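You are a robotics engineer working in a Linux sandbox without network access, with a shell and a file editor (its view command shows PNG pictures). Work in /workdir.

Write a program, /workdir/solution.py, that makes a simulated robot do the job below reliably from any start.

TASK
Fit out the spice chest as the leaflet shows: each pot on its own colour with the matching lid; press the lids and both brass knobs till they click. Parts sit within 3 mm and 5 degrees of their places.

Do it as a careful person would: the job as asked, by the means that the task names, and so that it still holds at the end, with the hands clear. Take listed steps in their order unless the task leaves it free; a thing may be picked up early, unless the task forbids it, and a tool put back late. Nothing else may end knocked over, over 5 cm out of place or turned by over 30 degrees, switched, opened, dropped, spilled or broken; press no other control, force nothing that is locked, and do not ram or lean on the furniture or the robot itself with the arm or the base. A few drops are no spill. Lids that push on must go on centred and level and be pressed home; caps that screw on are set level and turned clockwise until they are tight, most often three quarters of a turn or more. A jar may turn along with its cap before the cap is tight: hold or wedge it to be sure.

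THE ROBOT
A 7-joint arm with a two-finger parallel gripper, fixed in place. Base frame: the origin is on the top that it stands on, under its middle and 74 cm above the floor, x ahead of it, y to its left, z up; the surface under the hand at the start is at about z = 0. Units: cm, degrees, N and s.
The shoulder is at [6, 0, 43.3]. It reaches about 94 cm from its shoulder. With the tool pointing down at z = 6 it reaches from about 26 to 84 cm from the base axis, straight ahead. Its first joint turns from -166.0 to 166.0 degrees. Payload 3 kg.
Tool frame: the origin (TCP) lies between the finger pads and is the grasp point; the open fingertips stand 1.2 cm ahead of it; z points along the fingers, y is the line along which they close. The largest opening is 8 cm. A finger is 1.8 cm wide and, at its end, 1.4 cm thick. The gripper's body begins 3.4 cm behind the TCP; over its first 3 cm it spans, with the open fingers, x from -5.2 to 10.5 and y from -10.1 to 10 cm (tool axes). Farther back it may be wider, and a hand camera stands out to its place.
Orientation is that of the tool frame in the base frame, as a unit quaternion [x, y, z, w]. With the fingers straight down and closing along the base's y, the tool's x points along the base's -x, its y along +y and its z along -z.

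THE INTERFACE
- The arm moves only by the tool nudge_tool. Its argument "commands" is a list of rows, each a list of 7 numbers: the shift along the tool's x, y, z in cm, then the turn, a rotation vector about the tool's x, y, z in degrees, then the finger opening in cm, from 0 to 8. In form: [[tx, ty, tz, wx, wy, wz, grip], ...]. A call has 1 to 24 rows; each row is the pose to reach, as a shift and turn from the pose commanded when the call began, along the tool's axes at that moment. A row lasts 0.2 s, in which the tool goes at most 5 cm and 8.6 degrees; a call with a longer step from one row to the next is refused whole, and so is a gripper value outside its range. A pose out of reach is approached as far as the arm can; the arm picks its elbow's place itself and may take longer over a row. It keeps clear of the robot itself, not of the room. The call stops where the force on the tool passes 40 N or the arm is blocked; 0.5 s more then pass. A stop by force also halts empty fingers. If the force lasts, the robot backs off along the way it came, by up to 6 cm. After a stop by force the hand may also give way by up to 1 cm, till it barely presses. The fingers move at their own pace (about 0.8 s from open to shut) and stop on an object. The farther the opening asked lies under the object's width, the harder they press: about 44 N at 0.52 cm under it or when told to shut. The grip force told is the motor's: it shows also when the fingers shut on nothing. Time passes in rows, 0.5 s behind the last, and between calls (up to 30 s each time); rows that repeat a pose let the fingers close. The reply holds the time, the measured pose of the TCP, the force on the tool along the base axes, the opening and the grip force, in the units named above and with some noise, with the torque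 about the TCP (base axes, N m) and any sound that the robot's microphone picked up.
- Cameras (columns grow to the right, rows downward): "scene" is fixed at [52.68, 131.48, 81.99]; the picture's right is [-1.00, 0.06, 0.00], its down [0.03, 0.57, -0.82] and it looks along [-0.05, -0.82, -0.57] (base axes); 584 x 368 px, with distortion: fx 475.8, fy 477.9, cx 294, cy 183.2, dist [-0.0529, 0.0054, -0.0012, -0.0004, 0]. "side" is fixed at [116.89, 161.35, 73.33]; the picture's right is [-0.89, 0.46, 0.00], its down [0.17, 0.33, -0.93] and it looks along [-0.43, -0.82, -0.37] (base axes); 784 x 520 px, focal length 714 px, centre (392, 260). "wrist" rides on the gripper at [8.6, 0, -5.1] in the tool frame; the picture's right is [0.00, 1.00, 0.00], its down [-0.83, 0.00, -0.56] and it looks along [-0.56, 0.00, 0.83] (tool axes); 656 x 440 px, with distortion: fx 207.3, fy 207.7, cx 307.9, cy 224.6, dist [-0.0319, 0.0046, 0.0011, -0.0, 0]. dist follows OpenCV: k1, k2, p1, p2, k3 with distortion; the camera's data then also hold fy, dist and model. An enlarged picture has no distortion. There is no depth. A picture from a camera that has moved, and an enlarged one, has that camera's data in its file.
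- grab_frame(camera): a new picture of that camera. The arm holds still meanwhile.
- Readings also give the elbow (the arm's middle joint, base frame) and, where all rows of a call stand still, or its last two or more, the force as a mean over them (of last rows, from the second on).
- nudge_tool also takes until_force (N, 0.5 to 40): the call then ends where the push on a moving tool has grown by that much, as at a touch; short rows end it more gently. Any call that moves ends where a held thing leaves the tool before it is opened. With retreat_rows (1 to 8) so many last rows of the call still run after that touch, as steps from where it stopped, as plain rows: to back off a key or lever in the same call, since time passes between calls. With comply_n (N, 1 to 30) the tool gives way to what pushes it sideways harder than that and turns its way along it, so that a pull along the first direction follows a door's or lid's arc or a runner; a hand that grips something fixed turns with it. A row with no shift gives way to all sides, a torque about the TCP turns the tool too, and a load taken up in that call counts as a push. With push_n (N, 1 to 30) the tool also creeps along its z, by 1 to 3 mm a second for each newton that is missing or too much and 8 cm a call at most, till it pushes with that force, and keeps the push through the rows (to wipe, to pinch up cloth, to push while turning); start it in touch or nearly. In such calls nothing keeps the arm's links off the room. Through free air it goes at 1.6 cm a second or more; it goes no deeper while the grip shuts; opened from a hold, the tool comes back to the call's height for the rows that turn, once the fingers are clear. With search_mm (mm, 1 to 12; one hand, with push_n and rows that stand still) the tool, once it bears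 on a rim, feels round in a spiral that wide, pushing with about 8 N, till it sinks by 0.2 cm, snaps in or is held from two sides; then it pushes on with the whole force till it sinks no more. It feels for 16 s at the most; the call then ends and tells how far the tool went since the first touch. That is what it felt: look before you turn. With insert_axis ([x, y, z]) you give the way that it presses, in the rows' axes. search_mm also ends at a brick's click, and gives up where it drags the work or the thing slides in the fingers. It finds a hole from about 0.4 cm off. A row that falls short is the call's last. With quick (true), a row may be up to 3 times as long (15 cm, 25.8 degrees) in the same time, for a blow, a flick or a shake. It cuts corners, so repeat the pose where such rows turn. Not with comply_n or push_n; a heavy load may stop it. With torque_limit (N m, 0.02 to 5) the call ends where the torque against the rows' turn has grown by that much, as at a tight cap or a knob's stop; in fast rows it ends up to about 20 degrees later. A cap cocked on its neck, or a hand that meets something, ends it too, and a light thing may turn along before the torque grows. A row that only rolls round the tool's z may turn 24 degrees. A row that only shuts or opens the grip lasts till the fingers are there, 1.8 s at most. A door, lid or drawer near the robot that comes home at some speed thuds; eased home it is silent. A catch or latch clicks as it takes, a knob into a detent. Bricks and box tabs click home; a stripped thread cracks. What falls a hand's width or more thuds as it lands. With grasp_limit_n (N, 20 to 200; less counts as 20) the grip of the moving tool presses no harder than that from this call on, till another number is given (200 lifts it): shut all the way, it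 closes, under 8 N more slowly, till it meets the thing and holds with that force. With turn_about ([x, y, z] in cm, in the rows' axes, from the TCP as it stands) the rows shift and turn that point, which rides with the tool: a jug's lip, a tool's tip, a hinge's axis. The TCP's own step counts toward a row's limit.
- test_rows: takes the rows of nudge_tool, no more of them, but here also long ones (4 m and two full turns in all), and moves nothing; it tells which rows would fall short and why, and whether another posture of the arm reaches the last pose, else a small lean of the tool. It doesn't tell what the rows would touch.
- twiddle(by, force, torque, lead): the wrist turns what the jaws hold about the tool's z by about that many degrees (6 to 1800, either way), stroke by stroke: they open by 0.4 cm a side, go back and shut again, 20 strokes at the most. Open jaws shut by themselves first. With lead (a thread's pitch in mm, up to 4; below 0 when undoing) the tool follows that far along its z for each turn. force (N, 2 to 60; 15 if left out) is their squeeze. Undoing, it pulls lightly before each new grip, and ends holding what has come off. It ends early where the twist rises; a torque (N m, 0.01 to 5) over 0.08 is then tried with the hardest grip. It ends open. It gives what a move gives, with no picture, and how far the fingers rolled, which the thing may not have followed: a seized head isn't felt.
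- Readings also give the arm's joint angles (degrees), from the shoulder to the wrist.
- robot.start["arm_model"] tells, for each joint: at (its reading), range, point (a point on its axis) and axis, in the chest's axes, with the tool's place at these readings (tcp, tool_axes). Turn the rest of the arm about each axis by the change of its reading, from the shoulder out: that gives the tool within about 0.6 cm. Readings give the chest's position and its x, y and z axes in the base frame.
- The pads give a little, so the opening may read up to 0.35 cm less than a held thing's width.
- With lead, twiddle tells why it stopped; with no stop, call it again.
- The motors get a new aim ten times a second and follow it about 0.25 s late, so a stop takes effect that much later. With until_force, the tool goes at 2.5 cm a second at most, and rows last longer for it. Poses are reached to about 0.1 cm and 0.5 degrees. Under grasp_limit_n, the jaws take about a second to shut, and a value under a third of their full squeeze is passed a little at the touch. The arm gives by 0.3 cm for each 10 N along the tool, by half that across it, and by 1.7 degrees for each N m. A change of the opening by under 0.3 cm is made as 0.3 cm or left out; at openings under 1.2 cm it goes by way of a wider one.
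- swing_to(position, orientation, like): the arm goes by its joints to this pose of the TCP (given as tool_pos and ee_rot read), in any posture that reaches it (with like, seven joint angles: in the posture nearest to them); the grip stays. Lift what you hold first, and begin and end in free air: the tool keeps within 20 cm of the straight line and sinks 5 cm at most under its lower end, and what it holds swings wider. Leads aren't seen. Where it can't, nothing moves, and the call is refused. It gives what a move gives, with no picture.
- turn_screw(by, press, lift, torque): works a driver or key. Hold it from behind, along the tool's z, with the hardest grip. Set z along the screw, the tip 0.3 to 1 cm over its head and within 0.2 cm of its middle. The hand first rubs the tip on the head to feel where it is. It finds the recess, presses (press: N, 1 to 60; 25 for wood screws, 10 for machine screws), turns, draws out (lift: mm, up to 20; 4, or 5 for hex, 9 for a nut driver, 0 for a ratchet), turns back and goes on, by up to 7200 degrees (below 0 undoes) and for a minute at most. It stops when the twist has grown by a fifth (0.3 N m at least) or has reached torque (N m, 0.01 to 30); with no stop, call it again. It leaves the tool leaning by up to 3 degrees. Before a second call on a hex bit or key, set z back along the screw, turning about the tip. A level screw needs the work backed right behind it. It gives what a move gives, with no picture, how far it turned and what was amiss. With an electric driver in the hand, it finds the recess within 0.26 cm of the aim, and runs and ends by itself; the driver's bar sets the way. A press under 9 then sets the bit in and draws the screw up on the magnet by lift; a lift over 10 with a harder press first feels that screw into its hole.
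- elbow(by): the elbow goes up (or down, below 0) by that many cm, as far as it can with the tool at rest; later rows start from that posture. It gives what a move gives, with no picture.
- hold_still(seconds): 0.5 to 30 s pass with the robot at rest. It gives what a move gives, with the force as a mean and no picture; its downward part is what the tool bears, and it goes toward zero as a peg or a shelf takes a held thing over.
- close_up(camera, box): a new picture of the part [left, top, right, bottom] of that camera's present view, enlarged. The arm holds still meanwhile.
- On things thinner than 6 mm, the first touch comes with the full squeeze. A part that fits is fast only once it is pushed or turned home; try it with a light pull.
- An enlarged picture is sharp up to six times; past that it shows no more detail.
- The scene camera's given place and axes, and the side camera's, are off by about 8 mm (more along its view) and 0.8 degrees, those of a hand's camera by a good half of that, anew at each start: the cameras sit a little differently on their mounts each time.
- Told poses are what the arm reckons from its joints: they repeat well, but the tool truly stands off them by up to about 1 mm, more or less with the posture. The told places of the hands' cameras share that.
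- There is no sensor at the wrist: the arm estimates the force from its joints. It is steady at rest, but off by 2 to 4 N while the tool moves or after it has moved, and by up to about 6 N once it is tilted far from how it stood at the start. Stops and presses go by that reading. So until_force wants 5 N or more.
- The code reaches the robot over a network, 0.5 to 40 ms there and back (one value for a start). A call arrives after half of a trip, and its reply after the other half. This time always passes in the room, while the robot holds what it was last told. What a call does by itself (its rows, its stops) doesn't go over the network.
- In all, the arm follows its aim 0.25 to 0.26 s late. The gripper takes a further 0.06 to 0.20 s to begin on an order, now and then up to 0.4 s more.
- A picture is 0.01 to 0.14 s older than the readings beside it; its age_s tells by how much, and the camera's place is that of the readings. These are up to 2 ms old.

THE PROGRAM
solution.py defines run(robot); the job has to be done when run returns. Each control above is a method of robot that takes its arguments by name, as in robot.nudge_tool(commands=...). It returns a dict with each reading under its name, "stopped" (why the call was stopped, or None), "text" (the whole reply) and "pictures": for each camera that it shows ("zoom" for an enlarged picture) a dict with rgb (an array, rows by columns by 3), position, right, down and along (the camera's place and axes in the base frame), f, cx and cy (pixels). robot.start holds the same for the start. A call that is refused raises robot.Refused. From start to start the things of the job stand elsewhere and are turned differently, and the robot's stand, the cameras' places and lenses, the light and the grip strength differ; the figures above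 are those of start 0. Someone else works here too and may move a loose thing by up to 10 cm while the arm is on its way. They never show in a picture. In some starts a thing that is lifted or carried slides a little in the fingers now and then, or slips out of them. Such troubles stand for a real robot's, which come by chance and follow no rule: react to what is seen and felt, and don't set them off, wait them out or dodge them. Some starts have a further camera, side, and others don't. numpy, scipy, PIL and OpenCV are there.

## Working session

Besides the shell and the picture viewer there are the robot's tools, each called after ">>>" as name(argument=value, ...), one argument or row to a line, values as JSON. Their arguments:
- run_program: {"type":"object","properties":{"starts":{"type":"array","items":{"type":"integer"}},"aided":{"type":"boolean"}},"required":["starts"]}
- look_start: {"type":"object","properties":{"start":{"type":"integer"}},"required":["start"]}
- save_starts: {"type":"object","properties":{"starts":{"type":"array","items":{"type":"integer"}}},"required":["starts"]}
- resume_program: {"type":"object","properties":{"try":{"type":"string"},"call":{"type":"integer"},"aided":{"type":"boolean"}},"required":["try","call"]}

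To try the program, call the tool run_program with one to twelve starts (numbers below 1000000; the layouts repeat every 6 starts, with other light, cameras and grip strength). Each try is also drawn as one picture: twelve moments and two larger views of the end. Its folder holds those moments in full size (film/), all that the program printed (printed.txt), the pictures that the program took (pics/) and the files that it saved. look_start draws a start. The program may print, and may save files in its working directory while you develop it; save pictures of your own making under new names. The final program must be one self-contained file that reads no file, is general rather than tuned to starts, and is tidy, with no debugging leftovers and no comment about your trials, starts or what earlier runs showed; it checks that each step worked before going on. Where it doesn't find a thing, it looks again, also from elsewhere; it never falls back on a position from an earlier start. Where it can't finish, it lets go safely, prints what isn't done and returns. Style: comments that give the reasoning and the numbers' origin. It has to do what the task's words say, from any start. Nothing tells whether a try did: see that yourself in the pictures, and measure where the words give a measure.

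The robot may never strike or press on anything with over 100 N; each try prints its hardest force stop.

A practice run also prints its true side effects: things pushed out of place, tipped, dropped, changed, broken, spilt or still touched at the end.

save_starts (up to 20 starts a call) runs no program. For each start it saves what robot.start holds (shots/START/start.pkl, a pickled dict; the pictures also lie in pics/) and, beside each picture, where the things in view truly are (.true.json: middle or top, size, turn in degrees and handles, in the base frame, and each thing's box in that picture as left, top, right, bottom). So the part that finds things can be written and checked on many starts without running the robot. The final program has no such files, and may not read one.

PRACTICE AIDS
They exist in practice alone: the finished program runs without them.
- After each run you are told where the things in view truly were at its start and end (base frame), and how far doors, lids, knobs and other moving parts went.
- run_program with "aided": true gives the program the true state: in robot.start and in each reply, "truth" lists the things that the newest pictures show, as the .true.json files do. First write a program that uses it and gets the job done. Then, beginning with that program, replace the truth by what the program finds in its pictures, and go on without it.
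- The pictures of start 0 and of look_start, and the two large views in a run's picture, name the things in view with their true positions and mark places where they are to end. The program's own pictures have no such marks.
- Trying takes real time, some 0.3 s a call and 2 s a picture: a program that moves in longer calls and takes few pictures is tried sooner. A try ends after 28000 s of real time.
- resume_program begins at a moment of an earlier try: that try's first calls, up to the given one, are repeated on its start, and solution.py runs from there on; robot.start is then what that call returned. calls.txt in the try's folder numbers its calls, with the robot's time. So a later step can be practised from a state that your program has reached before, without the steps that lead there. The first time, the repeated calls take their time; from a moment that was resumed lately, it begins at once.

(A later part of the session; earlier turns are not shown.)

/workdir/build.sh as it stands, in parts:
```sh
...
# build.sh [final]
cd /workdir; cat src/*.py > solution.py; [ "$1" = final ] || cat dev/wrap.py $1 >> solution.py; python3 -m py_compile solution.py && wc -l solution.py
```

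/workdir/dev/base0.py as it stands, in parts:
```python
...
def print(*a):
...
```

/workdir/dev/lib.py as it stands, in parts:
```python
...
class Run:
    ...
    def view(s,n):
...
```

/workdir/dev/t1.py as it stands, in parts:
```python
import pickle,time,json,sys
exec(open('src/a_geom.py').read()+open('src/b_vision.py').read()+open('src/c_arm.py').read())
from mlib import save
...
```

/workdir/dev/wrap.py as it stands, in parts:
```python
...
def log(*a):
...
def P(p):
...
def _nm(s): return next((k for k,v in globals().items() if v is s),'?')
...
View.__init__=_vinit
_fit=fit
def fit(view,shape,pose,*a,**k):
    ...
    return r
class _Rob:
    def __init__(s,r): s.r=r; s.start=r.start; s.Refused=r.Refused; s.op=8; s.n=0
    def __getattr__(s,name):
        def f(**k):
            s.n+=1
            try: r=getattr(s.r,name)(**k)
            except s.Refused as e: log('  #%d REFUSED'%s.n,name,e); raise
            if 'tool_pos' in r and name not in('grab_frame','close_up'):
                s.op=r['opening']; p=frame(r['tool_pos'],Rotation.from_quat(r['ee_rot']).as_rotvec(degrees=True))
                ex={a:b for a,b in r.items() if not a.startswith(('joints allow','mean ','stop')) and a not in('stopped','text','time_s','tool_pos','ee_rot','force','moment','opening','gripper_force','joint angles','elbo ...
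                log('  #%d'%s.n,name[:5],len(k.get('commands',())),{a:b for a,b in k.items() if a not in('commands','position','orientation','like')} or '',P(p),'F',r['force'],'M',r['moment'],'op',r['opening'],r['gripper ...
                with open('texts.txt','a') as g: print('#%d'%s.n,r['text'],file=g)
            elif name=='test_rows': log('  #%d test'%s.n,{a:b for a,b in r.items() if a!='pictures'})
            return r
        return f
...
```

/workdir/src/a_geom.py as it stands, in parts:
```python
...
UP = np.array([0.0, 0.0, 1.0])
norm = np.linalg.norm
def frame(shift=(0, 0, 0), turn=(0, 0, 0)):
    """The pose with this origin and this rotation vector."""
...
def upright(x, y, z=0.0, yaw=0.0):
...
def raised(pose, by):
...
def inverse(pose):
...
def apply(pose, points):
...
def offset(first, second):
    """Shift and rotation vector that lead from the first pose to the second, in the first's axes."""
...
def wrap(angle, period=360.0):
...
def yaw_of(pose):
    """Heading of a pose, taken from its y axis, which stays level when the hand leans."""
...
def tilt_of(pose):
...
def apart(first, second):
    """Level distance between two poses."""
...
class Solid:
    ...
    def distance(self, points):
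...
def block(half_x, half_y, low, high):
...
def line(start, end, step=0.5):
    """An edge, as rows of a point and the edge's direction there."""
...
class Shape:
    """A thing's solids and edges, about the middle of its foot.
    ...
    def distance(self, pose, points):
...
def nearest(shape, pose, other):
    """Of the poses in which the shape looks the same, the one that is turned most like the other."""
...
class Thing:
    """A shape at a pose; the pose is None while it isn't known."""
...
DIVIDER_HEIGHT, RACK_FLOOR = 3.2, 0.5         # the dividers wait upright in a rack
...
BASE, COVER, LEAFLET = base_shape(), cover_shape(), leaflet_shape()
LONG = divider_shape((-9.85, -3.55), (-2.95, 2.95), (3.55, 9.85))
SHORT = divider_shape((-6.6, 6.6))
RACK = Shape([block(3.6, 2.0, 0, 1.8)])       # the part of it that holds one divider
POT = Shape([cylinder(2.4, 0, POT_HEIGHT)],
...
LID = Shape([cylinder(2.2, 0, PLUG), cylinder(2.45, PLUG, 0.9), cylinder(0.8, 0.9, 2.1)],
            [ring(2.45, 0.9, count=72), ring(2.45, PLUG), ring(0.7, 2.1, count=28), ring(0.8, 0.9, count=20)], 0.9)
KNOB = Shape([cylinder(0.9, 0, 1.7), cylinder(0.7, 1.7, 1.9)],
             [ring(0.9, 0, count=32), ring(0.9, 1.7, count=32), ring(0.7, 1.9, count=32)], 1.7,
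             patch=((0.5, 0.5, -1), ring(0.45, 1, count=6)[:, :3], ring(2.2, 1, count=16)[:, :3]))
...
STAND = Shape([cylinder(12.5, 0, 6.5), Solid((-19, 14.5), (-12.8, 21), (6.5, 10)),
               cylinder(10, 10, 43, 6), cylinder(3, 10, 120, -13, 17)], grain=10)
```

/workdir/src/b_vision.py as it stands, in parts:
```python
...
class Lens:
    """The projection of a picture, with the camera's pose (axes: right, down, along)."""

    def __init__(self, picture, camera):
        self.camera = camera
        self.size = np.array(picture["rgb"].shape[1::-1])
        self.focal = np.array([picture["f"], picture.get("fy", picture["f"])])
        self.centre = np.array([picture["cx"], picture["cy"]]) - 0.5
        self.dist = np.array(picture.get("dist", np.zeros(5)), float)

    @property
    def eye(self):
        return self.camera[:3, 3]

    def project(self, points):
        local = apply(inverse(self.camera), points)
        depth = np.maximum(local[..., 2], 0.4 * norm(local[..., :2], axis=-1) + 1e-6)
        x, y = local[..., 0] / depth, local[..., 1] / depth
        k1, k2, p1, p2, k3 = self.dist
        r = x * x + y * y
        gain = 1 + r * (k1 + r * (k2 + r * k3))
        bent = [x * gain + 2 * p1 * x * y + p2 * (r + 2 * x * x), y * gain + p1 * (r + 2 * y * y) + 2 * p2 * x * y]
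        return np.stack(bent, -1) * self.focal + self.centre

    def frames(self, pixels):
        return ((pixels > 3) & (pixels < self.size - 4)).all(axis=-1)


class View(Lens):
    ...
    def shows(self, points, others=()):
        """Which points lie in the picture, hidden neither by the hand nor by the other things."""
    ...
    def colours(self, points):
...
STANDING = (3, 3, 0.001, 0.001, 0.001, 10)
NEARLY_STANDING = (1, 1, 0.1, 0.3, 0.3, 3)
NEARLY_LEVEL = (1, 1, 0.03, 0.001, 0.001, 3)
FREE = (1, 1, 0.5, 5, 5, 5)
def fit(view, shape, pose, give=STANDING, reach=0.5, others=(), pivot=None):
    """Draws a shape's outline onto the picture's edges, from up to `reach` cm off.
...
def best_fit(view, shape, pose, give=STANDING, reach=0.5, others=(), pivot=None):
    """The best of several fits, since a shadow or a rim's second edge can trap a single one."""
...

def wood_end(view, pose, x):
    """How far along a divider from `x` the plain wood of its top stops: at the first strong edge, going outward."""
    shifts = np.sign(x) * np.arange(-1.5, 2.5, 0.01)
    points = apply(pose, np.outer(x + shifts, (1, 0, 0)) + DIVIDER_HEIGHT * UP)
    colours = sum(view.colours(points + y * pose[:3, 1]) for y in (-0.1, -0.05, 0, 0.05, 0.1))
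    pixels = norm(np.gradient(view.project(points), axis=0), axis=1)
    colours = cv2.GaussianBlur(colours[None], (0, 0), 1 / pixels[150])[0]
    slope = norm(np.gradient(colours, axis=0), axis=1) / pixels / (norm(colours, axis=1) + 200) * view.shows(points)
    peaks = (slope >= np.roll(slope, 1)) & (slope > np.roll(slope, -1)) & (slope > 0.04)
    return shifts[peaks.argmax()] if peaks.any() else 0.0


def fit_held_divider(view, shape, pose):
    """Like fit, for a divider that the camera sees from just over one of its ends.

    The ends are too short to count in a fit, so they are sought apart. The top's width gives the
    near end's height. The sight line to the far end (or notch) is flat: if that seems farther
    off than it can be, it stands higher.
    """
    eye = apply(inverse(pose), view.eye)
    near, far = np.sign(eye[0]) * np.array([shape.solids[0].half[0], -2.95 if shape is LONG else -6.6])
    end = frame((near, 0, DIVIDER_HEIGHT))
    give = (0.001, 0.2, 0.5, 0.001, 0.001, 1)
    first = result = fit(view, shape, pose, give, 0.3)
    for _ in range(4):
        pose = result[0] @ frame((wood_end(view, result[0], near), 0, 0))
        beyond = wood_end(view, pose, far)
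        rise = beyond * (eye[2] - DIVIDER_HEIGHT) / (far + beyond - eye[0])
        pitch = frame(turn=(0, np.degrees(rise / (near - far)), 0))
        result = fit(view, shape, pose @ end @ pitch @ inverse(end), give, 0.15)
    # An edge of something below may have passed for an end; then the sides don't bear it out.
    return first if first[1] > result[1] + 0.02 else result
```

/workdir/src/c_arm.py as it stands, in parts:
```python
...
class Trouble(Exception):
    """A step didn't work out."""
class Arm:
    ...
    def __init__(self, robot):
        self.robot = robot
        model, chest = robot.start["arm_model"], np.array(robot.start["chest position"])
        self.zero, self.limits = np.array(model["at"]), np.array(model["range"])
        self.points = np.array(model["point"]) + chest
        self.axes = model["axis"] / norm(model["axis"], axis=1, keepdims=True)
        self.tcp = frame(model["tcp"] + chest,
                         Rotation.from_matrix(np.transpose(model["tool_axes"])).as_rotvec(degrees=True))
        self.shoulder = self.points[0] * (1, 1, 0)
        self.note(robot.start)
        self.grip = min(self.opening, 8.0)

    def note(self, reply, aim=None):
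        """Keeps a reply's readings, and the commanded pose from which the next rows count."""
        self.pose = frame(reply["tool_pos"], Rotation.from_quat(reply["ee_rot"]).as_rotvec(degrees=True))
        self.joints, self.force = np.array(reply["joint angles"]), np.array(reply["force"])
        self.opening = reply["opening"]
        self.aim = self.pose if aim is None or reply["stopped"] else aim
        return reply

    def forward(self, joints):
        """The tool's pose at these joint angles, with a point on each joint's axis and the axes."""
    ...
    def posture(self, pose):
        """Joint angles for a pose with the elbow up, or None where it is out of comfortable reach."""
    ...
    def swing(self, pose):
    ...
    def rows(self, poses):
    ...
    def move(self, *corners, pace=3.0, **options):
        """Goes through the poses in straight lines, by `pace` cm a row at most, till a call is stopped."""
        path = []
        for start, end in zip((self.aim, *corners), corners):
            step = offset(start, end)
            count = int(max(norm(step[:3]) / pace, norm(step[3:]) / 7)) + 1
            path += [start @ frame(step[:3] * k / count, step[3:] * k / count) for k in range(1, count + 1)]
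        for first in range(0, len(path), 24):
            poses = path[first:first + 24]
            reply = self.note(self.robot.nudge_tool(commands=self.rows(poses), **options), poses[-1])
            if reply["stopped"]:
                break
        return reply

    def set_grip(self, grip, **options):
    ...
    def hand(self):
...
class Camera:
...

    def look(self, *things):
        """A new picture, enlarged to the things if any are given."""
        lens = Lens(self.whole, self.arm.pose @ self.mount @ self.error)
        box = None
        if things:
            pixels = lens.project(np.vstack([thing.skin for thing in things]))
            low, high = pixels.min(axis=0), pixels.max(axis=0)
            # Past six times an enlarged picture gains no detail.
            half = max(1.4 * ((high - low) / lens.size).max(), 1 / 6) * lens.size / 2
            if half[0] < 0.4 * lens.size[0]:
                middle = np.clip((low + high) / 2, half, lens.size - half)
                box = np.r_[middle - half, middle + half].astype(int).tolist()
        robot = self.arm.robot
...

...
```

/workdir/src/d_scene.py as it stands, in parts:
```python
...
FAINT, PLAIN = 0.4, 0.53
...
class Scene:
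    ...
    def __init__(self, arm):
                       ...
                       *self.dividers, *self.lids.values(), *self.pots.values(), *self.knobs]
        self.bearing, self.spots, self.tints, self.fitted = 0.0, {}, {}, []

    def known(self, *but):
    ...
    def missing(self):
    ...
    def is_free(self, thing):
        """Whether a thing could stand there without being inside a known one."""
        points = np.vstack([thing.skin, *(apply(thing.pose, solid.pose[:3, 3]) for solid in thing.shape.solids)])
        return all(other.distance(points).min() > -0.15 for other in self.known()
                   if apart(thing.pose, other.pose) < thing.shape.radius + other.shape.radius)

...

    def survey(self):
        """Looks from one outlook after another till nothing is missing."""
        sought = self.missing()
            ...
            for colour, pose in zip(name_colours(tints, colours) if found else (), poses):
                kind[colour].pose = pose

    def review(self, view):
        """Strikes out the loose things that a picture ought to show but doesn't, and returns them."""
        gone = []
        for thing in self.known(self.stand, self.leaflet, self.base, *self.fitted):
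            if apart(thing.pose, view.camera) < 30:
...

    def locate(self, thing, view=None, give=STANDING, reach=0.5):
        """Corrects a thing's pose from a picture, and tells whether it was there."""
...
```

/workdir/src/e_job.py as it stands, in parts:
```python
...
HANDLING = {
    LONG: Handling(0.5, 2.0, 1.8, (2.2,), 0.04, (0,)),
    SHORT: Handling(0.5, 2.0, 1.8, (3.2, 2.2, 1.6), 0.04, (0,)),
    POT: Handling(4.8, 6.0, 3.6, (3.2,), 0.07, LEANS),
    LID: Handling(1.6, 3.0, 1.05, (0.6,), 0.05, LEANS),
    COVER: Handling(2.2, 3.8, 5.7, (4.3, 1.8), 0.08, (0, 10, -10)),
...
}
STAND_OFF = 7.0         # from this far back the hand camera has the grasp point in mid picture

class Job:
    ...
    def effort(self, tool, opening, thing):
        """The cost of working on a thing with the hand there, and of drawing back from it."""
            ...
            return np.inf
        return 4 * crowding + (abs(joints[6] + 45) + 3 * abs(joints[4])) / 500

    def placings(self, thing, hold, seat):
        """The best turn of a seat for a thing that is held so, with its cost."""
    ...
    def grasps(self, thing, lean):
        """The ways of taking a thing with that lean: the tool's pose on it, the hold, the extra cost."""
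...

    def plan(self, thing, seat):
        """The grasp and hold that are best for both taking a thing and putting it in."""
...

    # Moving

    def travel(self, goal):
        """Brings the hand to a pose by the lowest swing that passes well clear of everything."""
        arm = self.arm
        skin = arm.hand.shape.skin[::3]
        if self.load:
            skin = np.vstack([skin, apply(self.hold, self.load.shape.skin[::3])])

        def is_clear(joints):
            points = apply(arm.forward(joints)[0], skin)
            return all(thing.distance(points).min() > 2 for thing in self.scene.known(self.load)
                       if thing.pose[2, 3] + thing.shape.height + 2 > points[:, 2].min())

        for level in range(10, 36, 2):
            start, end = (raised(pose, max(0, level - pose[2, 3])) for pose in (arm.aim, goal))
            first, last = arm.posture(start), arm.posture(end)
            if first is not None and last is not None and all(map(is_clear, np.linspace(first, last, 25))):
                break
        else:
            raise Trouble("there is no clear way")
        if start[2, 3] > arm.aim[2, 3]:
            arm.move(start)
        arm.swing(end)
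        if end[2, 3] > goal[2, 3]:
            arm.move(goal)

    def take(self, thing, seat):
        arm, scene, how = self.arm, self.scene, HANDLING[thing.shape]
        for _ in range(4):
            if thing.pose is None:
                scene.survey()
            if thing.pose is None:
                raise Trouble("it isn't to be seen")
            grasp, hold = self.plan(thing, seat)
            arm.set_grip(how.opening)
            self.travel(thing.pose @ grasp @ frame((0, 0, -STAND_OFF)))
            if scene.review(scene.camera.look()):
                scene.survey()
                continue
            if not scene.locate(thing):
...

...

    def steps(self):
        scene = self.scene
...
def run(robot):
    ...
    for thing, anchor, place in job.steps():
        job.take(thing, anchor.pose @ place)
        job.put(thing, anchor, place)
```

```bash
cd /workdir && python3 - <<'E'
p='src/b_vision.py'; s=open(p).read()
a=s.index('def wood_end'); b=s.index('def fit_held_divider')
s=s[:a]+'''def wood_end(view, pose, x, span):
    """How far from `x` the plain wood of a divider's top stops: at the first sharp edge, going outward."""
    shifts = np.sign(x) * np.arange(-span, 2 * span, 0.01)
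    points = apply(pose, np.outer(x + shifts, (1, 0, 0)) + DIVIDER_HEIGHT * UP)
    way = np.cumsum(norm(np.gradient(view.project(points), axis=0), axis=1))
    picks = np.searchsorted(way, np.arange(0, way[-1], 0.25))          # four to a pixel
    tones = np.log(sum(view.colours(points[picks] + y * pose[:3, 1]) for y in (-0.1, -0.05, 0, 0.05, 0.1)) / 5 + 25)
    # Taking off the slope at a coarser scale leaves out the soft shadow of the fingers.
    fine, coarse = (np.gradient(cv2.GaussianBlur(tones[None], (0, 0), blur)[0], axis=0) for blur in (4, 24))
    slope = 4 * (norm(fine, axis=1) - norm(coarse, axis=1)) * view.shows(points[picks])
    peaks = (slope >= np.roll(slope, 1)) & (slope > np.roll(slope, -1)) & (slope > 0.045)
    return shifts[picks[peaks.argmax()]] if peaks.any() else 0.0


'''+s[b:]
s=s.replace("wood_end(view, result[0], near)","wood_end(view, result[0], near, 1.2)").replace("wood_end(view, pose, far)","wood_end(view, pose, far, 3.5)")
open(p,'w').write(s)
E
cd dev; python3 e4.py | head -24
```

```text
LONG [ 0.   -0.02 -0.54  0.81] [-0.   -0.03 -0.62  0.69] [ 0.02  0.   -0.    0.83]
LONG [ 0.01 -0.07 -0.74  0.72] [-0.   -0.63 -3.2   0.48] [0.11 0.01 0.   0.82]
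LONG [-0.35  0.28  4.04  0.61] [-0.51  0.18  4.    0.57] [-0.18  0.36  4.08  0.68]
LONG [ 0.33 -0.14 -4.21  0.62] [ 0.13 -0.23 -4.69  0.57] [ 0.52 -0.07 -4.    0.65]
SHORT [ 0.   -0.06  0.    0.78] [-0.14 -0.1  -0.    0.69] [0.   0.14 0.51 0.89]
SHORT [ 0.   -0.07  0.    0.78] [-0.13 -0.37 -0.    0.62] [0.   0.14 0.64 0.89]
SHORT [-0.5   0.49  4.    0.64] [-0.51  0.27  2.99  0.56] [-0.13  0.52  4.39  0.74]
SHORT [ 0.49 -0.05 -4.    0.63] [-0.57 -0.63 -4.    0.55] [0.55 0.32 7.71 0.74]
SHORT [ 0.   -0.06  0.    0.77] [-0.13 -0.09  0.    0.71] [0.   0.05 0.57 0.85]
SHORT [ 0.   -0.06  0.    0.77] [-0.13 -0.09  0.    0.7 ] [0.   0.04 0.49 0.85]
SHORT [-0.51  0.47  4.    0.65] [-1.08 -0.75  4.    0.55] [-0.17  0.51 16.05  0.7 ]
SHORT [ 0.49  0.2  -4.    0.64] [-0.02 -0.26 -4.    0.56] [0.52 0.37 0.74 0.86]
LONG [ 0.05 -0.07  0.47  0.8 ] [-0.04 -0.09  0.43  0.77] [ 0.07 -0.06  0.55  0.89]
LONG [ 0.03 -0.08  0.99  0.73] [-0.06 -0.14  0.52  0.67] [ 0.07 -0.05  1.73  0.83]
LONG [ 0.24  0.19 -4.67  0.6 ] [ 0.15  0.16 -4.82  0.58] [ 0.51  0.3  -4.    0.68]
LONG [-0.04 -0.23  4.58  0.61] [-0.13 -0.25  4.    0.6 ] [-0.02 -0.22  4.73  0.68]
SHORT [-0.   -0.05  0.    0.84] [-0.05 -0.09 -0.05  0.76] [ 0.   -0.02  0.    0.9 ]
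SHORT [-0.   -0.05  0.    0.84] [-0.05 -0.15 -1.14  0.76] [ 0.   -0.03  0.    0.9 ]
SHORT [-0.5   0.37  4.18  0.61] [-1.   -0.87  4.    0.49] [-0.14  0.51 15.87  0.67]
SHORT [ 0.5  -0.02 -4.    0.63] [-0.86 -1.12 -4.    0.56] [ 0.52  0.19 12.93  0.77]
SHORT [ 0.   -0.05 -0.    0.82] [-0.   -0.08 -0.05  0.76] [0.01 0.09 0.11 0.87]
SHORT [ 0.   -0.07 -0.    0.82] [-0.   -0.37 -0.07  0.67] [ 0.01 -0.    0.21  0.87]
SHORT [-0.5   0.35  4.1   0.65] [-1.03 -0.93  4.    0.57] [-0.1   0.52 15.55  0.75]
SHORT [ 0.49 -0.14 -4.    0.62] [-0.86 -1.16 -4.74  0.57] [ 0.52  0.23 13.6   0.85]
```

```bash
cd /workdir/dev && cat > e6.py <<'E'
from lib import *
import lib
ims=[]
for run,ns in(('012_start14',((40,43),(52,55))),('012_start1',((41,44),(55,58)))):
  R=Run(run)
  for n0,n in ns:
    f=[f for f in R.F if f[0]==n0][0]; sh=getattr(lib,f[1]); nom=inverse(R.view(n0).hand.pose)@f[2]
    view=R.view(n); pose=fit(view,sh,view.hand.pose@nom,(0.001, 0.2, 0.5, 0.001, 0.001, 1),.3)[0]
    eye = apply(inverse(pose), view.eye); x=np.sign(eye[0])*(-2.95 if sh is LONG else -6.6); span=3.5
    shifts = np.sign(x) * np.arange(-span, 2 * span, 0.01)
    points = apply(pose, np.outer(x + shifts, (1, 0, 0)) + DIVIDER_HEIGHT * UP)
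    way = np.cumsum(norm(np.gradient(view.project(points), axis=0), axis=1))
    picks = np.searchsorted(way, np.arange(0, way[-1], 0.25))          # four to a pixel
    tones = np.log(sum(view.colours(points[picks] + y * pose[:3, 1]) for y in (-0.1, -0.05, 0, 0.05, 0.1)) / 5 + 25)
    fine, coarse = (np.gradient(cv2.GaussianBlur(tones[None], (0, 0), blur)[0], axis=0) for blur in (4, 24))
    slope = 4 * (norm(fine, axis=1) - norm(coarse, axis=1)) * view.shows(points[picks])
    peaks = (slope >= np.roll(slope, 1)) & (slope > np.roll(slope, -1)) & (slope > 0.025)
    print(f[1],np.c_[abs(shifts+x)[picks[peaks]]-abs(x),apply(inverse(view.hand.pose),points)[picks[peaks],0],slope[peaks]].round(2).tolist())
E
python3 e6.py
```

```text
LONG [[-2.08, -0.99, 0.03], [-1.05, -2.02, 0.04], [0.1, -3.17, 0.38], [0.56, -3.63, 0.37]]
SHORT [[-2.8, -0.68, 0.07], [-0.05, -3.43, 0.11]]
LONG [[0.09, -3.68, 0.46], [0.6, -4.19, 0.42]]
SHORT [[-3.29, -0.71, 0.09], [-0.02, -3.98, 0.13], [1.28, -5.28, 0.32], [1.91, -5.91, 0.04], [3.36, -7.36, 0.03]]
```

```bash
cd /workdir && python3 - <<'E'
p='src/b_vision.py'; s=open(p).read()
a=s.index('def wood_end')
s=s[:a]+'''def wood_end(view, pose, start, due):
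    """Where the plain wood of a divider's top stops: at the first sharp edge from `start` on, else at `due`."""
    xs = np.linspace(start, due + 4 * np.sign(due), 1500)
    points = apply(pose, np.outer(xs, (1, 0, 0)) + DIVIDER_HEIGHT * UP)
    way = np.cumsum(norm(np.gradient(view.project(points), axis=0), axis=1))
    picks = np.searchsorted(way, np.arange(0, way[-1], 0.25)[:4000])   # four to a pixel
    if len(picks) < 8:
        return due
    colours = np.mean([view.colours(points[picks] + y * pose[:3, 1]) for y in np.linspace(-0.1, 0.1, 5)], axis=0)
    # Taking off the slope at a coarser scale leaves out soft shadows.
    fine, coarse = (norm(np.gradient(cv2.GaussianBlur(np.log(colours[None] + 25), (0, 0), blur)[0], axis=0), axis=1)
                    for blur in (4, 24))
    slope = 4 * (fine - coarse) * view.shows(points[picks])
    peaks = (slope >= np.roll(slope, 1)) & (slope > np.roll(slope, -1)) & (slope > 0.05)
    return xs[picks[peaks.argmax()]] if peaks.any() else due


def fit_held_divider(view, shape, pose):
    """Like fit, for a divider that the camera sees from just over one of its ends.

    The ends are too short to count in a fit, so they are sought apart. The top's width gives the
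    near end's height. The sight line to the far end (or notch) is flat: if that seems farther
    off than it can be, it stands higher.
    """
    sign = np.sign(apply(inverse(pose), view.eye)[0])
    near, far = sign * np.array([9.85, -3.03] if shape is LONG else [6.6, -6.6])
    end = frame((near, 0, DIVIDER_HEIGHT))
    give = (0.001, 0.2, 0.5, 0.001, 0.001, 1)
    first = result = fit(view, shape, pose, give, 0.3)
    for _ in range(4):
        pose = result[0] @ frame((wood_end(view, result[0], near - 1.5 * sign, near) - near, 0, 0))
        eye, pads = apply(inverse(pose), [view.eye, apply(view.hand.pose, (-1.5, 0, 0.3))]) - DIVIDER_HEIGHT * UP
        past_pads = eye[0] + (pads[0] - eye[0]) * eye[2] / (eye[2] - pads[2])
        seeming = wood_end(view, pose, past_pads, far)
        rise = eye[2] * (seeming - far) / (seeming - eye[0])
        pitch = frame(turn=(0, np.degrees(rise / (near - far)), 0))
        result = fit(view, shape, pose @ end @ pitch @ inverse(end), give, 0.15)
    # An edge of something below may have passed for an end; then the sides don't bear it out.
    return first if first[1] > result[1] + 0.02 else result
'''
open(p,'w').write(s)
E
cd dev; python3 e4.py | head -24
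```

```text
LONG [-0.   -0.02 -0.    0.81] [-0.01 -0.04 -0.12  0.69] [ 0.   -0.   -0.    0.83]
LONG [-0.   -0.27  0.    0.6 ] [-0.32 -0.84 -0.51  0.49] [-0.    0.    4.52  0.82]
LONG [-0.51  0.35  4.    0.58] [-0.51  0.24  4.    0.56] [-0.23  0.36  4.66  0.65]
LONG [ 0.52 -0.09 -4.    0.62] [ 0.09 -0.11 -4.    0.57] [ 0.52 -0.07 -3.49  0.65]
SHORT [ 0.   -0.06  0.    0.77] [-0.12 -0.1  -0.    0.69] [0.   0.14 0.25 0.87]
SHORT [-0.   -0.06  0.    0.77] [-0.46 -0.78 -0.    0.69] [0.   0.14 4.81 0.87]
SHORT [-0.56 -0.14  8.82  0.66] [-0.69 -0.37  4.    0.62] [-0.28  0.51 10.56  0.71]
SHORT [-0.46 -0.41  5.72  0.64] [-0.58 -0.84 -4.    0.55] [0.55 0.29 8.31 0.82]
SHORT [ 0.   -0.06  0.    0.77] [-0.   -0.09  0.    0.71] [ 0.   -0.01  0.    0.84]
SHORT [ 0.   -0.07  0.    0.77] [-0.   -0.09  0.    0.7 ] [ 0.   -0.01  0.    0.84]
SHORT [-0.67 -0.32  9.41  0.64] [-0.71 -0.46  8.67  0.62] [-0.57 -0.2  10.49  0.67]
SHORT [ 0.48 -0.03 -4.    0.65] [-0.68 -0.55 -4.    0.56] [0.52 0.33 9.08 0.71]
LONG [ 0.07 -0.07  0.    0.8 ] [-0.02 -0.1  -0.27  0.74] [ 0.09 -0.04  0.14  0.88]
LONG [ 0.04 -0.1   0.59  0.75] [-0.05 -0.29 -0.    0.65] [ 0.09 -0.06  1.37  0.9 ]
LONG [ 0.26  0.21 -5.12  0.6 ] [ 0.15  0.2  -5.32  0.57] [ 0.51  0.27 -4.    0.68]
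LONG [-0.02 -0.23  4.07  0.62] [-0.52 -0.25  3.36  0.59] [-0.   -0.16  4.26  0.67]
SHORT [-0.   -0.05  0.    0.84] [-0.05 -0.09 -0.    0.76] [ 0.   -0.02  0.    0.9 ]
SHORT [-0.   -0.05  0.    0.84] [-0.05 -0.31 -0.02  0.69] [ 0.   -0.03  0.    0.9 ]
SHORT [-0.63 -0.25 10.84  0.59] [-0.67 -0.53  4.    0.56] [-0.2   0.5  11.27  0.68]
SHORT [-0.44 -0.67  6.97  0.65] [-0.51 -0.85 -4.    0.6 ] [0.51 0.02 8.51 0.77]
SHORT [ 0.   -0.05 -0.    0.82] [-0.   -0.08 -0.    0.76] [0.01 0.09 0.16 0.87]
SHORT [ 0.   -0.07  0.    0.82] [-0.   -0.37 -0.    0.67] [ 0.01 -0.01  0.14  0.87]
SHORT [-0.54 -0.09  7.16  0.62] [-0.64 -0.37  4.    0.57] [-0.13  0.54 11.15  0.75]
SHORT [-0.38 -0.7   6.56  0.66] [-0.49 -0.84 -4.    0.59] [0.54 0.23 8.18 0.84]
```

```bash
cd /workdir && python3 - <<'E'
p='src/b_vision.py'; s=open(p).read()
a=s.index('def fit_held_divider')
s=s[:a]+'''def fit_held_divider(view, shape, pose):
    """Like fit, for a divider that the camera sees from just over one of its ends.

    The ends are too short to count in a fit, so they are sought apart. The top's width gives the
    near end's height. The sight line to the far end (or notch) is flat: if that seems farther
    off than it can be, it stands higher.
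    """
    sign = np.sign(apply(inverse(pose), view.eye)[0])
    near, far = sign * np.array([9.85, -3.03] if shape is LONG else [6.6, -6.6])
    end, stretch = frame((near, 0, DIVIDER_HEIGHT)), frame((near - 3 * sign, 0, 0))
    sideways = (0.001, 0.2, 0.001, 0.001, 0.001, 1)
    unmoved = fit(view, shape, pose, sideways, 0.3)
    for _ in range(4):
        pose = fit(view, STRETCH, pose @ stretch, (0.001, 0.2, 1, 0.001, 0.001, 1), 0.25)[0] @ inverse(stretch)
        pose = pose @ frame((wood_end(view, pose, near - 1.5 * sign, near) - near, 0, 0))
        eye, pads = apply(inverse(pose), [view.eye, apply(view.hand.pose, (-1.5, 0, -0.2))]) - DIVIDER_HEIGHT * UP
        past_pads = eye[0] + (pads[0] - eye[0]) * eye[2] / (eye[2] - pads[2])
        seeming = wood_end(view, pose, past_pads, far)
        rise = eye[2] * (seeming - far) / (seeming - eye[0])
        pose = pose @ end @ frame(turn=(0, np.degrees(rise / (near - far)), 0)) @ inverse(end)
    result = fit(view, shape, pose, sideways, 0.1)
    # An edge of something below may have passed for an end; then the sides don't bear it out.
    return unmoved if unmoved[1] > result[1] + 0.02 else result
'''
open(p,'w').write(s)
p='src/a_geom.py'; s=open(p).read()
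s=s.replace('''RACK = Shape(''','''STRETCH = Shape([block(3, 0.25, 0, DIVIDER_HEIGHT)],          # of any divider, without its ends
                [line((-3, y, DIVIDER_HEIGHT), (3, y, DIVIDER_HEIGHT), 0.15) for y in (-0.25, 0.25)], DIVIDER_HEIGHT)
RACK = Shape(''')
open(p,'w').write(s)
E
cd dev; python3 e4.py | head -24
```

```text
LONG [-0.03  0.    0.43  0.77] [-0.07 -0.01 -0.07  0.73] [-0.    0.06  1.18  0.82]
LONG [-0.04  0.02  0.66  0.76] [-0.07 -0.   -0.07  0.73] [-0.02  0.06  1.19  0.78]
LONG [-0.04  0.01  0.46  0.77] [-0.07 -0.01 -0.04  0.73] [-0.02  0.06  1.19  0.78]
LONG [-0.04  0.01  0.72  0.76] [-0.17 -0.43 -0.07  0.59] [-0.02  0.06  2.99  0.79]
SHORT [-0.15  0.07  1.23  0.86] [-0.42 -0.26 -0.4   0.73] [0.02 0.18 5.21 0.9 ]
SHORT [-0.15  0.07  1.22  0.86] [-0.41 -0.26 -0.4   0.74] [0.02 0.18 5.2  0.89]
SHORT [-0.15  0.07  1.25  0.86] [-0.41 -0.26 -0.39  0.74] [0.02 0.18 5.21 0.9 ]
SHORT [-0.14  0.09  0.95  0.86] [-0.4  -0.26 -4.    0.59] [0.05 0.39 5.19 0.9 ]
SHORT [-0.17  0.08  1.14  0.85] [-0.41 -0.24  0.    0.76] [-0.    0.18  5.22  0.88]
SHORT [-0.17  0.1   1.14  0.85] [-0.41 -0.24 -6.79  0.63] [0.28 0.44 5.21 0.88]
SHORT [-0.17  0.08  1.37  0.85] [-0.41 -0.35  0.43  0.72] [-0.05  0.18  5.22  0.88]
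SHORT [-0.16  0.1   1.14  0.85] [-0.41 -0.24 -6.78  0.63] [0.28 0.44 5.21 0.88]
LONG [ 0.07 -0.07 -0.03  0.8 ] [-0.03 -0.08 -0.26  0.77] [ 0.09 -0.04  0.18  0.83]
LONG [ 0.07 -0.07 -0.04  0.8 ] [-0.03 -0.08 -0.26  0.77] [ 0.09 -0.04  0.11  0.83]
LONG [ 0.07 -0.07 -0.07  0.8 ] [-0.02 -0.08 -4.    0.61] [0.51 0.26 0.1  0.83]
LONG [ 0.07 -0.07 -0.02  0.8 ] [-0.03 -0.08 -0.24  0.77] [ 0.09 -0.04  0.13  0.83]
SHORT [-0.02 -0.04  0.2   0.86] [-0.06 -0.08 -0.42  0.79] [0.02 0.02 0.83 0.91]
SHORT [-0.02 -0.04  0.19  0.86] [-0.06 -0.08 -0.42  0.79] [0.02 0.02 0.83 0.91]
SHORT [-0.03 -0.04  0.2   0.86] [-0.32 -0.36 -0.4   0.71] [0.03 0.02 5.58 0.91]
SHORT [-0.02 -0.04  0.19  0.86] [-0.06 -0.08 -0.43  0.79] [0.02 0.02 0.82 0.91]
SHORT [ 0.01 -0.02  0.32  0.86] [-0.03 -0.06  0.11  0.82] [0.03 0.07 1.   0.89]
SHORT [ 0.01 -0.02  0.32  0.86] [-0.03 -0.06  0.11  0.82] [0.03 0.07 1.01 0.89]
SHORT [ 0.01 -0.02  0.33  0.86] [-0.03 -0.06  0.12  0.82] [0.03 0.07 1.01 0.89]
SHORT [ 0.01 -0.02  0.31  0.86] [-0.04 -0.06  0.1   0.82] [0.03 0.07 0.99 0.89]
```

```bash
cd /workdir && python3 - <<'E'
p='src/b_vision.py'; s=open(p).read()
a=s.index('def wood_end')
s=s[:a]+'''def wood_end(view, pose, start, due):
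    """Where the plain wood of a divider's top stops: at the first sharp edge from `start` on, else at `due`."""
    xs = np.linspace(start, due + 4 * np.sign(due), 3000)
    points = apply(pose, np.outer(xs, (1, 0, 0)) + DIVIDER_HEIGHT * UP)
    way = np.cumsum(norm(np.gradient(view.project(points), axis=0), axis=1) * view.shows(points))
    picks = np.searchsorted(way, np.arange(0.5, way[-1], 0.5))         # two to a pixel
    if len(picks) < 8:
        return due
    colours = np.mean([view.colours(points[picks] + y * pose[:3, 1]) for y in np.linspace(-0.15, 0.15, 21)], axis=0)
    # Taking off the slope at a coarser scale leaves out soft shadows.
    fine, coarse = (norm(np.gradient(cv2.GaussianBlur(np.log(colours[None] + 25), (0, 0), blur)[0], axis=0), axis=1)
                    for blur in (2, 12))
    slope = 2 * (fine - coarse)
    peaks = (slope >= np.roll(slope, 1)) & (slope > np.roll(slope, -1)) & (slope > 0.03)
    return xs[picks[peaks.argmax()]] if peaks.any() else due


def fit_held_divider(look, shape, pose, eye):
    """The pose of a divider that the camera sees from just over one end, from a picture of each end.

    The ends are too short to count in a fit, so they are sought apart. The top's width gives the
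    near end's height. The sight line to the far end (or notch) is flat: if that seems farther
    off than it can be, it stands higher.
    """
    sign = np.sign(apply(inverse(pose), eye)[0])
    near, far = sign * np.array([9.85, -3.0] if shape is LONG else [6.6, -6.6])
    near_view, far_view = (look(Thing(STRETCH, pose @ upright(x, 0))) for x in (near - 0.5 * sign, far))
    end, near_part, far_part = upright(near, 0, DIVIDER_HEIGHT), upright(near - sign, 0), upright(far + sign, 0)
    for _ in range(4):
        seen = fit(near_view, STRETCH, pose @ near_part, (0.001, 0.2, 1, 0.001, 0.001, 0.001), 0.25)[0]
        _, aside, higher = offset(pose @ near_part, seen)[:3]
        # It can neither slide nor tip in the fingers without that height changing.
        has_moved = abs(higher) > 0.15
        pose = pose @ upright(0, aside, higher * has_moved)
        pose = pose @ upright(wood_end(near_view, pose, near - 1.5 * sign, near) - near, 0)
        log('   near', '%.2f' % higher, 'far %.2f' % (wood_end(far_view, pose, far + sign * 1.5, far + 9) - far))
        if has_moved:
            points = apply(inverse(pose), [eye, apply(far_view.hand.pose, (-1.5, 0, -0.2))]) - DIVIDER_HEIGHT * UP
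            (eye_x, _, eye_z), (pads_x, _, pads_z) = points
            seeming = wood_end(far_view, pose, eye_x + (pads_x - eye_x) * eye_z / (eye_z - pads_z), far)
            rise = eye_z * (seeming - far) / (seeming - eye_x)
            pose = pose @ end @ frame(turn=(0, np.degrees(rise / (near - far)), 0)) @ inverse(end)
        pose = fit(far_view, STRETCH, pose @ far_part, (0.001,) * 5 + (1,), 0.25, pivot=pose @ end)[0] @ inverse(far_part)
        if not has_moved:
            break
    return pose
'''
open(p,'w').write(s)
p='src/a_geom.py'; s=open(p).read()
s=s.replace('''STRETCH = Shape([block(3, 0.25, 0, DIVIDER_HEIGHT)],          # of any divider, without its ends
                [line((-3, y, DIVIDER_HEIGHT), (3, y, DIVIDER_HEIGHT), 0.15) for y in (-0.25, 0.25)], DIVIDER_HEIGHT)
''','''STRETCH = Shape([block(1, 0.25, DIVIDER_HEIGHT - 0.1, DIVIDER_HEIGHT)],        # of a divider's top
                [line((-1, y, DIVIDER_HEIGHT), (1, y, DIVIDER_HEIGHT), 0.06) for y in (-0.25, 0.25)], DIVIDER_HEIGHT)
''')
open(p,'w').write(s)

p='src/c_arm.py'; s=open(p).read()
s=s.replace('''        self.note(robot.start)
''','''        self.clicked = False
        self.note(robot.start)
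''')
s=s.replace('''        self.aim = self.pose if aim is None or reply["stopped"] else aim
        return reply
''','''        self.clicked |= any(sound in str(reply.get("heard")) for sound in ("snap", "click"))
        arrived = aim is not None and not reply["stopped"] and "out of reach" not in reply["text"]
        self.aim = aim if arrived else self.pose
        return arrived
''')
s=s.replace('''"""Keeps a reply's readings, and the commanded pose from which the next rows count."""''','''"""Keeps a reply's readings and the commanded pose, from which rows count. Tells whether the aim was reached."""''')
s=s.replace('''"""Goes through the poses in straight lines, by `pace` cm a row at most, till a call is stopped."""''','''"""Goes through the poses in straight lines, by `pace` cm a row at most. Tells whether it got there."""''')
s=s.replace('''            reply = self.note(self.robot.nudge_tool(commands=self.rows(poses), **options), poses[-1])
            if reply["stopped"]:
                break
        return reply
''','''            if not self.note(self.robot.nudge_tool(commands=self.rows(poses), **options), poses[-1]):
                return False
        return True

    def settle(self, pose):
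        """Comes to a pose in free air. The joints stick in small steps, but come true to 0.2 mm out of a slow descent."""
        self.move(raised(pose, 0.5), pace=1.5)
        self.move(pose, pose, pace=0.1)
        self.aim = self.pose                   # so the next move makes good whatever is missing

    def can_reach(self, pose):
        return "would fall short" not in self.robot.test_rows(commands=self.rows([pose]))
''')
open(p,'w').write(s)

p='src/d_scene.py'; s=open(p).read()
a=s.index('    def locate(')
s=s[:a]+'''    def locate(self, thing, give=STANDING, reach=0.5):
        """Corrects a thing's pose from a new picture, and tells whether that showed it."""
        pose, score, shown = best_fit(self.camera.look(thing), thing.shape, thing.pose, give, reach, self.known(thing))
        if score > FAINT and shown > 0.2:
            thing.pose = pose
            return True
        return False
'''
s=s.replace("for thing in self.known(self.stand, self.leaflet, self.base, *self.fitted):","for thing in self.known(self.stand, self.leaflet, self.base, *self.rack, *self.fitted):")
s=s.replace("self.bearing, self.spots, self.tints, self.fitted = 0.0, {}, {}, []","self.bearing, self.spots, self.tints, self.rack, self.fitted = 0.0, {}, {}, [], []")
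open(p,'w').write(s)

p='src/e_job.py'; s=open(p).read()
a=s.index('    # Moving')
s=s[:a]+'''    # Moving

    def travel(self, goal):
        """Brings the hand to a pose by the lowest swing that passes well clear of everything."""
        arm = self.arm
        skin = arm.hand.shape.skin[::3]
        if self.load:
            skin = np.vstack([skin, apply(self.hold, self.load.shape.skin[::3])])

        def is_clear(joints):
            points = apply(arm.forward(joints)[0], skin)
            return all(thing.distance(points).min() > (0.5 if thing.shape is STAND else 2)
                       for thing in self.scene.known(self.load)
                       if thing.pose[2, 3] + thing.shape.height + 2 > points[:, 2].min())

        def way_out(pose, level):
            """Straight up, then away from the stand, where the arm is folded too tightly to swing."""
            above, outward = raised(pose, max(0, level - pose[2, 3])), (pose[:3, 3] - arm.shoulder) * (1, 1, 0)
            return above, frame(outward * max(0, 28 / norm(outward) - 1)) @ above

        for level in range(10, 40, 2):
            leaving, coming = way_out(arm.aim, level), way_out(goal, level)
            first, last = arm.posture(leaving[1]), arm.posture(coming[1])
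            if first is not None and last is not None and all(map(is_clear, np.linspace(first, last, 25))):
                if arm.move(*leaving) and arm.swing(coming[1]) and arm.move(coming[0], goal):
                    return
                break
        raise Trouble("there is no clear way")

    def draw_back(self):
        self.arm.move(self.arm.aim @ frame((0, 0, -STAND_OFF)))

    def reach_for(self, thing, seat):
        """Brings the open fingers round a thing, and returns how it will sit in them."""
        arm, scene = self.arm, self.scene
        refused = []
        for _ in range(6):
            scene.survey(thing)
            grasp, hold = self.plan(thing, seat, refused)
            planned = thing.pose
            arm.set_grip(HANDLING[thing.shape].opening)
            self.travel(planned @ grasp @ frame((0, 0, -STAND_OFF)))
            # Someone may have moved it, or its neighbours, since it was last seen.
            if scene.review(scene.camera.look()):
                continue
            if not scene.locate(thing):
                thing.pose = None
            elif apart(planned, thing.pose) > 0.6:
                continue
            elif not arm.can_reach(thing.pose @ grasp):
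                refused.append(planned @ grasp)
            elif arm.move(thing.pose @ grasp @ frame((0, 0, -3.5)), thing.pose @ grasp, pace=0.5, until_force=12) \\
                    and scene.locate(thing, NEARLY_STANDING):
                return hold
            else:
                self.draw_back()
            log('NOTE retry reach', thing.name, P(thing.pose))
        raise Trouble("the fingers can't get round it")

    def take(self, thing, seat):
        arm = self.arm
        self.hold = self.first_hold = self.reach_for(thing, seat)
        self.load, self.origin = thing, thing.pose
        arm.set_grip(0)
        self.see_hold()
        # Low things may stand under the stand's plate, so they leave the way the hand came.
        lifted = raised(arm.aim, 0.4 if thing.shape in (LID, KNOB) else STAND_OFF)
        arm.move(lifted, lifted @ frame((0, 0, -STAND_OFF * (thing.shape in (LID, KNOB)))), pace=1.5)
        self.scene.vacate(thing.shape, self.origin)
        self.see_hold()

    def see_hold(self):
        """Looks how the load sits in the fingers."""
        thing, tool, camera = self.load, self.arm.pose, self.scene.camera
        if self.arm.opening < HANDLING[thing.shape].width / 2:
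            raise Trouble("it slipped out of the fingers")
        thing.pose = tool @ self.first_hold
        if thing.shape in (LONG, SHORT):
            pose, slid = fit_held_divider(camera.look, thing.shape, thing.pose, camera.eye), True
        else:
            # Along the sight line a small part is seen poorly, so it has to fit clearly better to count as slid.
            view, pivot = camera.look(thing), upright(*tool[:3, 3], yaw_of(tool))
            firm = best_fit(view, thing.shape, thing.pose, (0.08, 0.1, 0.05, 0.3, 0.3, 1), 0.2, pivot=pivot)
            loose = best_fit(view, thing.shape, thing.pose, (0.5, 0.1, 0.5, 1, 5, 3), 0.7, pivot=pivot)
            slid = loose[1] > max(firm[1] + 0.1, FAINT)
            pose = loose[0] if slid else firm[0]
            log('   firm %.2f loose %.2f' % (firm[1], loose[1]), 'v%d' % view.n, 'SLID' * slid)
        thing.pose, self.hold = pose, inverse(tool) @ pose
        log('HOLD', offset(np.eye(4), self.hold @ inverse(self.first_hold)), P(pose))
        if slid:
            self.first_hold = self.hold

    def line_up(self, seat, height):
        """Brings the load, as it is seen in the fingers, upright to that height over its seat."""
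        thing = self.load
        seat = nearest(thing.shape, seat, thing.pose)
        for _ in range(4):
            self.arm.settle(raised(seat, height) @ inverse(self.hold))
            self.see_hold()
            foot = thing.shape.skin[thing.shape.skin[:, 2] < 0.1]
            miss = norm((apply(seat, foot) - apply(thing.pose, foot))[:, :2], axis=1).max()
            log('MISS %.3f' % miss, offset(thing.pose, seat))
            if miss < HANDLING[thing.shape].slack and tilt_of(thing.pose) < 1.5:
                break

    def height_over(self, seat):
        """How far the load's highest-standing part still is from its seat."""
        return (self.load.skin[:, 2] - self.load.shape.skin[:, 2]).max() - seat[2, 3]

    def lower(self, seat, height):
        """Feels its way down till the load is at that height over the seat, or touches."""
        arm = self.arm
        drop = self.load.pose[2, 3] - seat[2, 3] - height
        goal = raised(arm.aim, -drop)
        # A stop takes 0.3 s and a touch grows by 10 N a millimetre, so the last stretch goes slowly.
        if drop < 0.9 or arm.move(raised(goal, 0.7), pace=0.2, until_force=TOUCH):
            arm.move(goal, pace=0.07, until_force=TOUCH)
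        self.see_hold()

    def sink(self, seat, ledges):
        """Lowers the load past each ledge. Where it catches, it is lifted and offered again a little aside."""
        slack = HANDLING[self.load.shape].slack
        self.line_up(seat, max(ledges, default=0) + 0.35)
        for ledge in ledges:
            for x, y in NUDGES:
                self.lower(seat, ledge - 0.4)
                log('LEDGE', ledge, '%.2f' % (self.height_over(seat) - ledge))
                if self.height_over(seat) < ledge - 0.15:
                    break
                self.arm.move(raised(self.arm.aim, 0.7))
                self.line_up(seat @ upright(x * slack, y * slack), ledge + 0.25)
            else:
                raise Trouble("it won't go in")
        self.lower(seat, -0.2)
        log('LEFT %.2f' % self.height_over(seat))
        if self.height_over(seat) > 0.5:
            raise Trouble("it won't go down")

    def press(self):
        """Pushes straight down, harder each time, till it clicks. A push fit takes up to 25 N."""
        arm = self.arm
        for _ in range(4):
            if arm.clicked or arm.force[2] > 31:
                break
            arm.move(raised(arm.aim, -0.5), pace=0.05, until_force=np.clip(32 - arm.force[2], 5, 12))

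    def let_go(self):
        arm = self.arm
        if arm.force[2] > TOUCH:               # else the hand would spring down as the fingers open
            arm.move(raised(arm.aim, arm.force[2] / 150), pace=0.05)
        arm.set_grip(HANDLING[self.load.shape].opening)
        self.load = None
        self.draw_back()

    def put(self, anchor, place):
        """Puts the load at its place on the anchor."""
        thing, how = self.load, HANDLING[self.load.shape]
        over = raised(self.placings(thing, self.hold, anchor.pose @ place)[1], how.ledges[0]) @ inverse(self.hold)
        self.travel(over @ frame((0, 0, -STAND_OFF)))
        self.see_hold()
        # The cover hides all that is under it.
        if thing.shape is not COVER and not self.scene.locate(anchor, NEARLY_LEVEL):
            raise Trouble(f"the {anchor.name} isn't where it was")
        self.arm.move(raised(over, self.arm.aim[2, 3] - over[2, 3]))
        self.arm.clicked = False
        self.sink(anchor.pose @ place, how.ledges)
        if thing.shape in (LID, KNOB):
            self.press()
            log('NOTE click', self.arm.clicked)
        self.let_go()
        thing.pose = anchor.pose @ place
        self.scene.locate(thing, FREE)
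        log('SEATED', thing.name, offset(anchor.pose @ place, thing.pose))
        thing.pose = upright(*thing.pose[:2, 3], (anchor.pose @ place)[2, 3], yaw_of(thing.pose))
        self.scene.fitted.append(thing)

    def set_down(self, spot):
        """Stands the load on a free spot."""
        cost, spot = self.placings(self.load, self.hold, spot)
        if not np.isfinite(cost):
            raise Trouble("there is nowhere to stand it")
        thing = self.load
        self.travel(raised(spot, 3) @ inverse(self.hold))
        self.see_hold()
        self.sink(spot, ())
        self.let_go()
        thing.pose = spot

    def bring_out(self, thing, seat):
        """Where no grasp suits both its place and its seat, moves a thing to where a lid has stood."""
        if self.options(thing, seat):
            return
        for spot in sorted(self.scene.free_spots, key=lambda spot: abs(norm(spot[:3, 3] - self.arm.shoulder) - 34)):
            standing, thing.pose = thing.pose, spot
            suits = self.scene.is_free(thing) and self.options(thing, seat)
            thing.pose = standing
            if suits and self.options(thing, spot):
                self.take(thing, spot)
                self.set_down(spot)
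                return

'''+s[s.index('    def steps('):]
s=s.replace('''STAND_OFF = 7.0 ''','''NUDGES = [(0, 0), (2, 0), (-2, 0), (0, 2), (0, -2), (3, 3), (-3, -3), (3, -3), (-3, 3), (6, 0), (-6, 0), (0, 0)]
TOUCH = 9.0             # the force reading is off by up to 6 N
STAND_OFF = 7.0 ''')
a=s.index('    def plan('); b=s.index('    # Moving')
s=s[:a]+'''    def options(self, thing, seat, refused=()):
        """Rows of cost, grasp and hold that serve both to take a thing and to put it in, the best first."""
        how, options = HANDLING[thing.shape], []
        for lean in how.leans:
            if any(option[0] < abs(lean) / 8 + 0.5 for option in options):
                break
            cost, grasp, hold = min(((extra + self.effort(thing.pose @ grasp, how.opening, thing), grasp, hold)
                                     for grasp, hold, extra in self.grasps(thing, lean)), key=lambda option: option[0])
            if np.isfinite(cost) and all(norm(offset(thing.pose @ grasp, tool)) > 2 for tool in refused):
                options.append((abs(lean) / 8 + cost + self.placings(thing, hold, seat)[0], grasp, hold))
        return sorted((option for option in options if np.isfinite(option[0])), key=lambda option: option[0])

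    def plan(self, thing, seat, refused=()):
        options = self.options(thing, seat, refused)
        if not options:
            raise Trouble("there is no room for the hand")
        log('PLAN', thing.name, P(thing.pose), np.array([o[0] for o in options]), P(thing.pose @ options[0][1]))
        return options[0][1:]

'''+s[b:]
s=s.replace("(abs(joints[6] + 45) + 3 * abs(joints[4])) / 500","abs(joints[6] + 45) / 500 + (joints[4] / 60) ** 2")
s=s.replace('''        job.take(thing, anchor.pose @ place)
        job.put(thing, anchor, place)''','''        job.bring_out(thing, anchor.pose @ place)
        job.take(thing, anchor.pose @ place)
        job.put(anchor, place)''')
s=s.replace("    scene.survey()\n    for t","    scene.survey(*scene.things)\n    for t")
open(p,'w').write(s)

p='src/d_scene.py'; s=open(p).read()
s=s.replace('''    def survey(self):
        """Looks from one outlook after another till nothing is missing."""''','''    def survey(self, *needed):
        """Looks from one outlook after another till nothing is missing."""''')
s=s.replace('''                kind[colour].pose = pose
''','''                kind[colour].pose = pose
        for thing in needed:
            if thing.pose is None:
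                raise Trouble(f"the {thing.name} isn't to be seen")
''')
s=s.replace("for other in self.known()\n                   if apart","for other in self.known(thing)\n                   if apart")
s+='''
    def vacate(self, shape, pose):
        """Notes what a part leaves behind: its stretch of the rack, or a spot of bare table."""
        spot = upright(*pose[:2, 3], 0, yaw_of(pose))
        if shape in (LONG, SHORT):
            self.rack.append(Thing(RACK, spot))
            self.things.append(self.rack[-1])
        elif shape is not KNOB:
            self.free_spots.append(spot)
'''
s=s.replace("self.bearing, self.spots, self.tints, self.rack, self.fitted = 0.0, {}, {}, [], []","self.bearing, self.spots, self.tints = 0.0, {}, {}\n        self.rack, self.fitted, self.free_spots = [], [], []")
open(p,'w').write(s)
p='src/c_arm.py'; s=open(p).read()
s=s.replace('''    def look(self, *things):''','''    @property
    def eye(self):
        return (self.arm.pose @ self.mount @ self.error)[:3, 3]

    def look(self, *things):''')
open(p,'w').write(s)
p='dev/wrap.py'; s=open(p).read()
a=s.index('_fit=fit'); b=s.index('class _Rob')
s=s[:a]+'''def _wrapfit(_fit):
  def fit(view,shape,pose,*a,**k):
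    r=_fit(view,shape,pose,*a,**k)
    who=[f.name for f in traceback.extract_stack(limit=4)][:-1]; who=[w for w in who if w[0]!='<'][-1]
    if who=='best_fit': return r
    kk=dict(zip(('give','reach','others','pivot'),a),**k); kk['others']=[(_nm(o.shape),o.pose) for o in kk.get('others',())]
    _F.append((view.n,_nm(shape),pose,kk,r,who))
    if not(who in('see_hold','fit_held_divider') or who in('search','sight_base') and (view.dist.any() or who=='sight_base') or who=='review' and (r[1]>.45 or r[2]<.8)): log('   fit v%d'%view.n,who,_nm(shape),P(r[0]),'s%.2f v%.2f'%r[1:],'d',offset(pose,r[0]))
    return r
  return fit
fit=_wrapfit(fit); best_fit=_wrapfit(best_fit)
'''+s[b:]
s=s.replace("{a:b for a,b in r.items() if a!='pictures'}","r['text'][:150]")
open(p,'w').write(s)
E
./build.sh; df -h /workdir | tail -1; du -sh runs
```

```text
1284 solution.py
/dev/vda        252G  2.3G   79G   3% /
803M	runs
```

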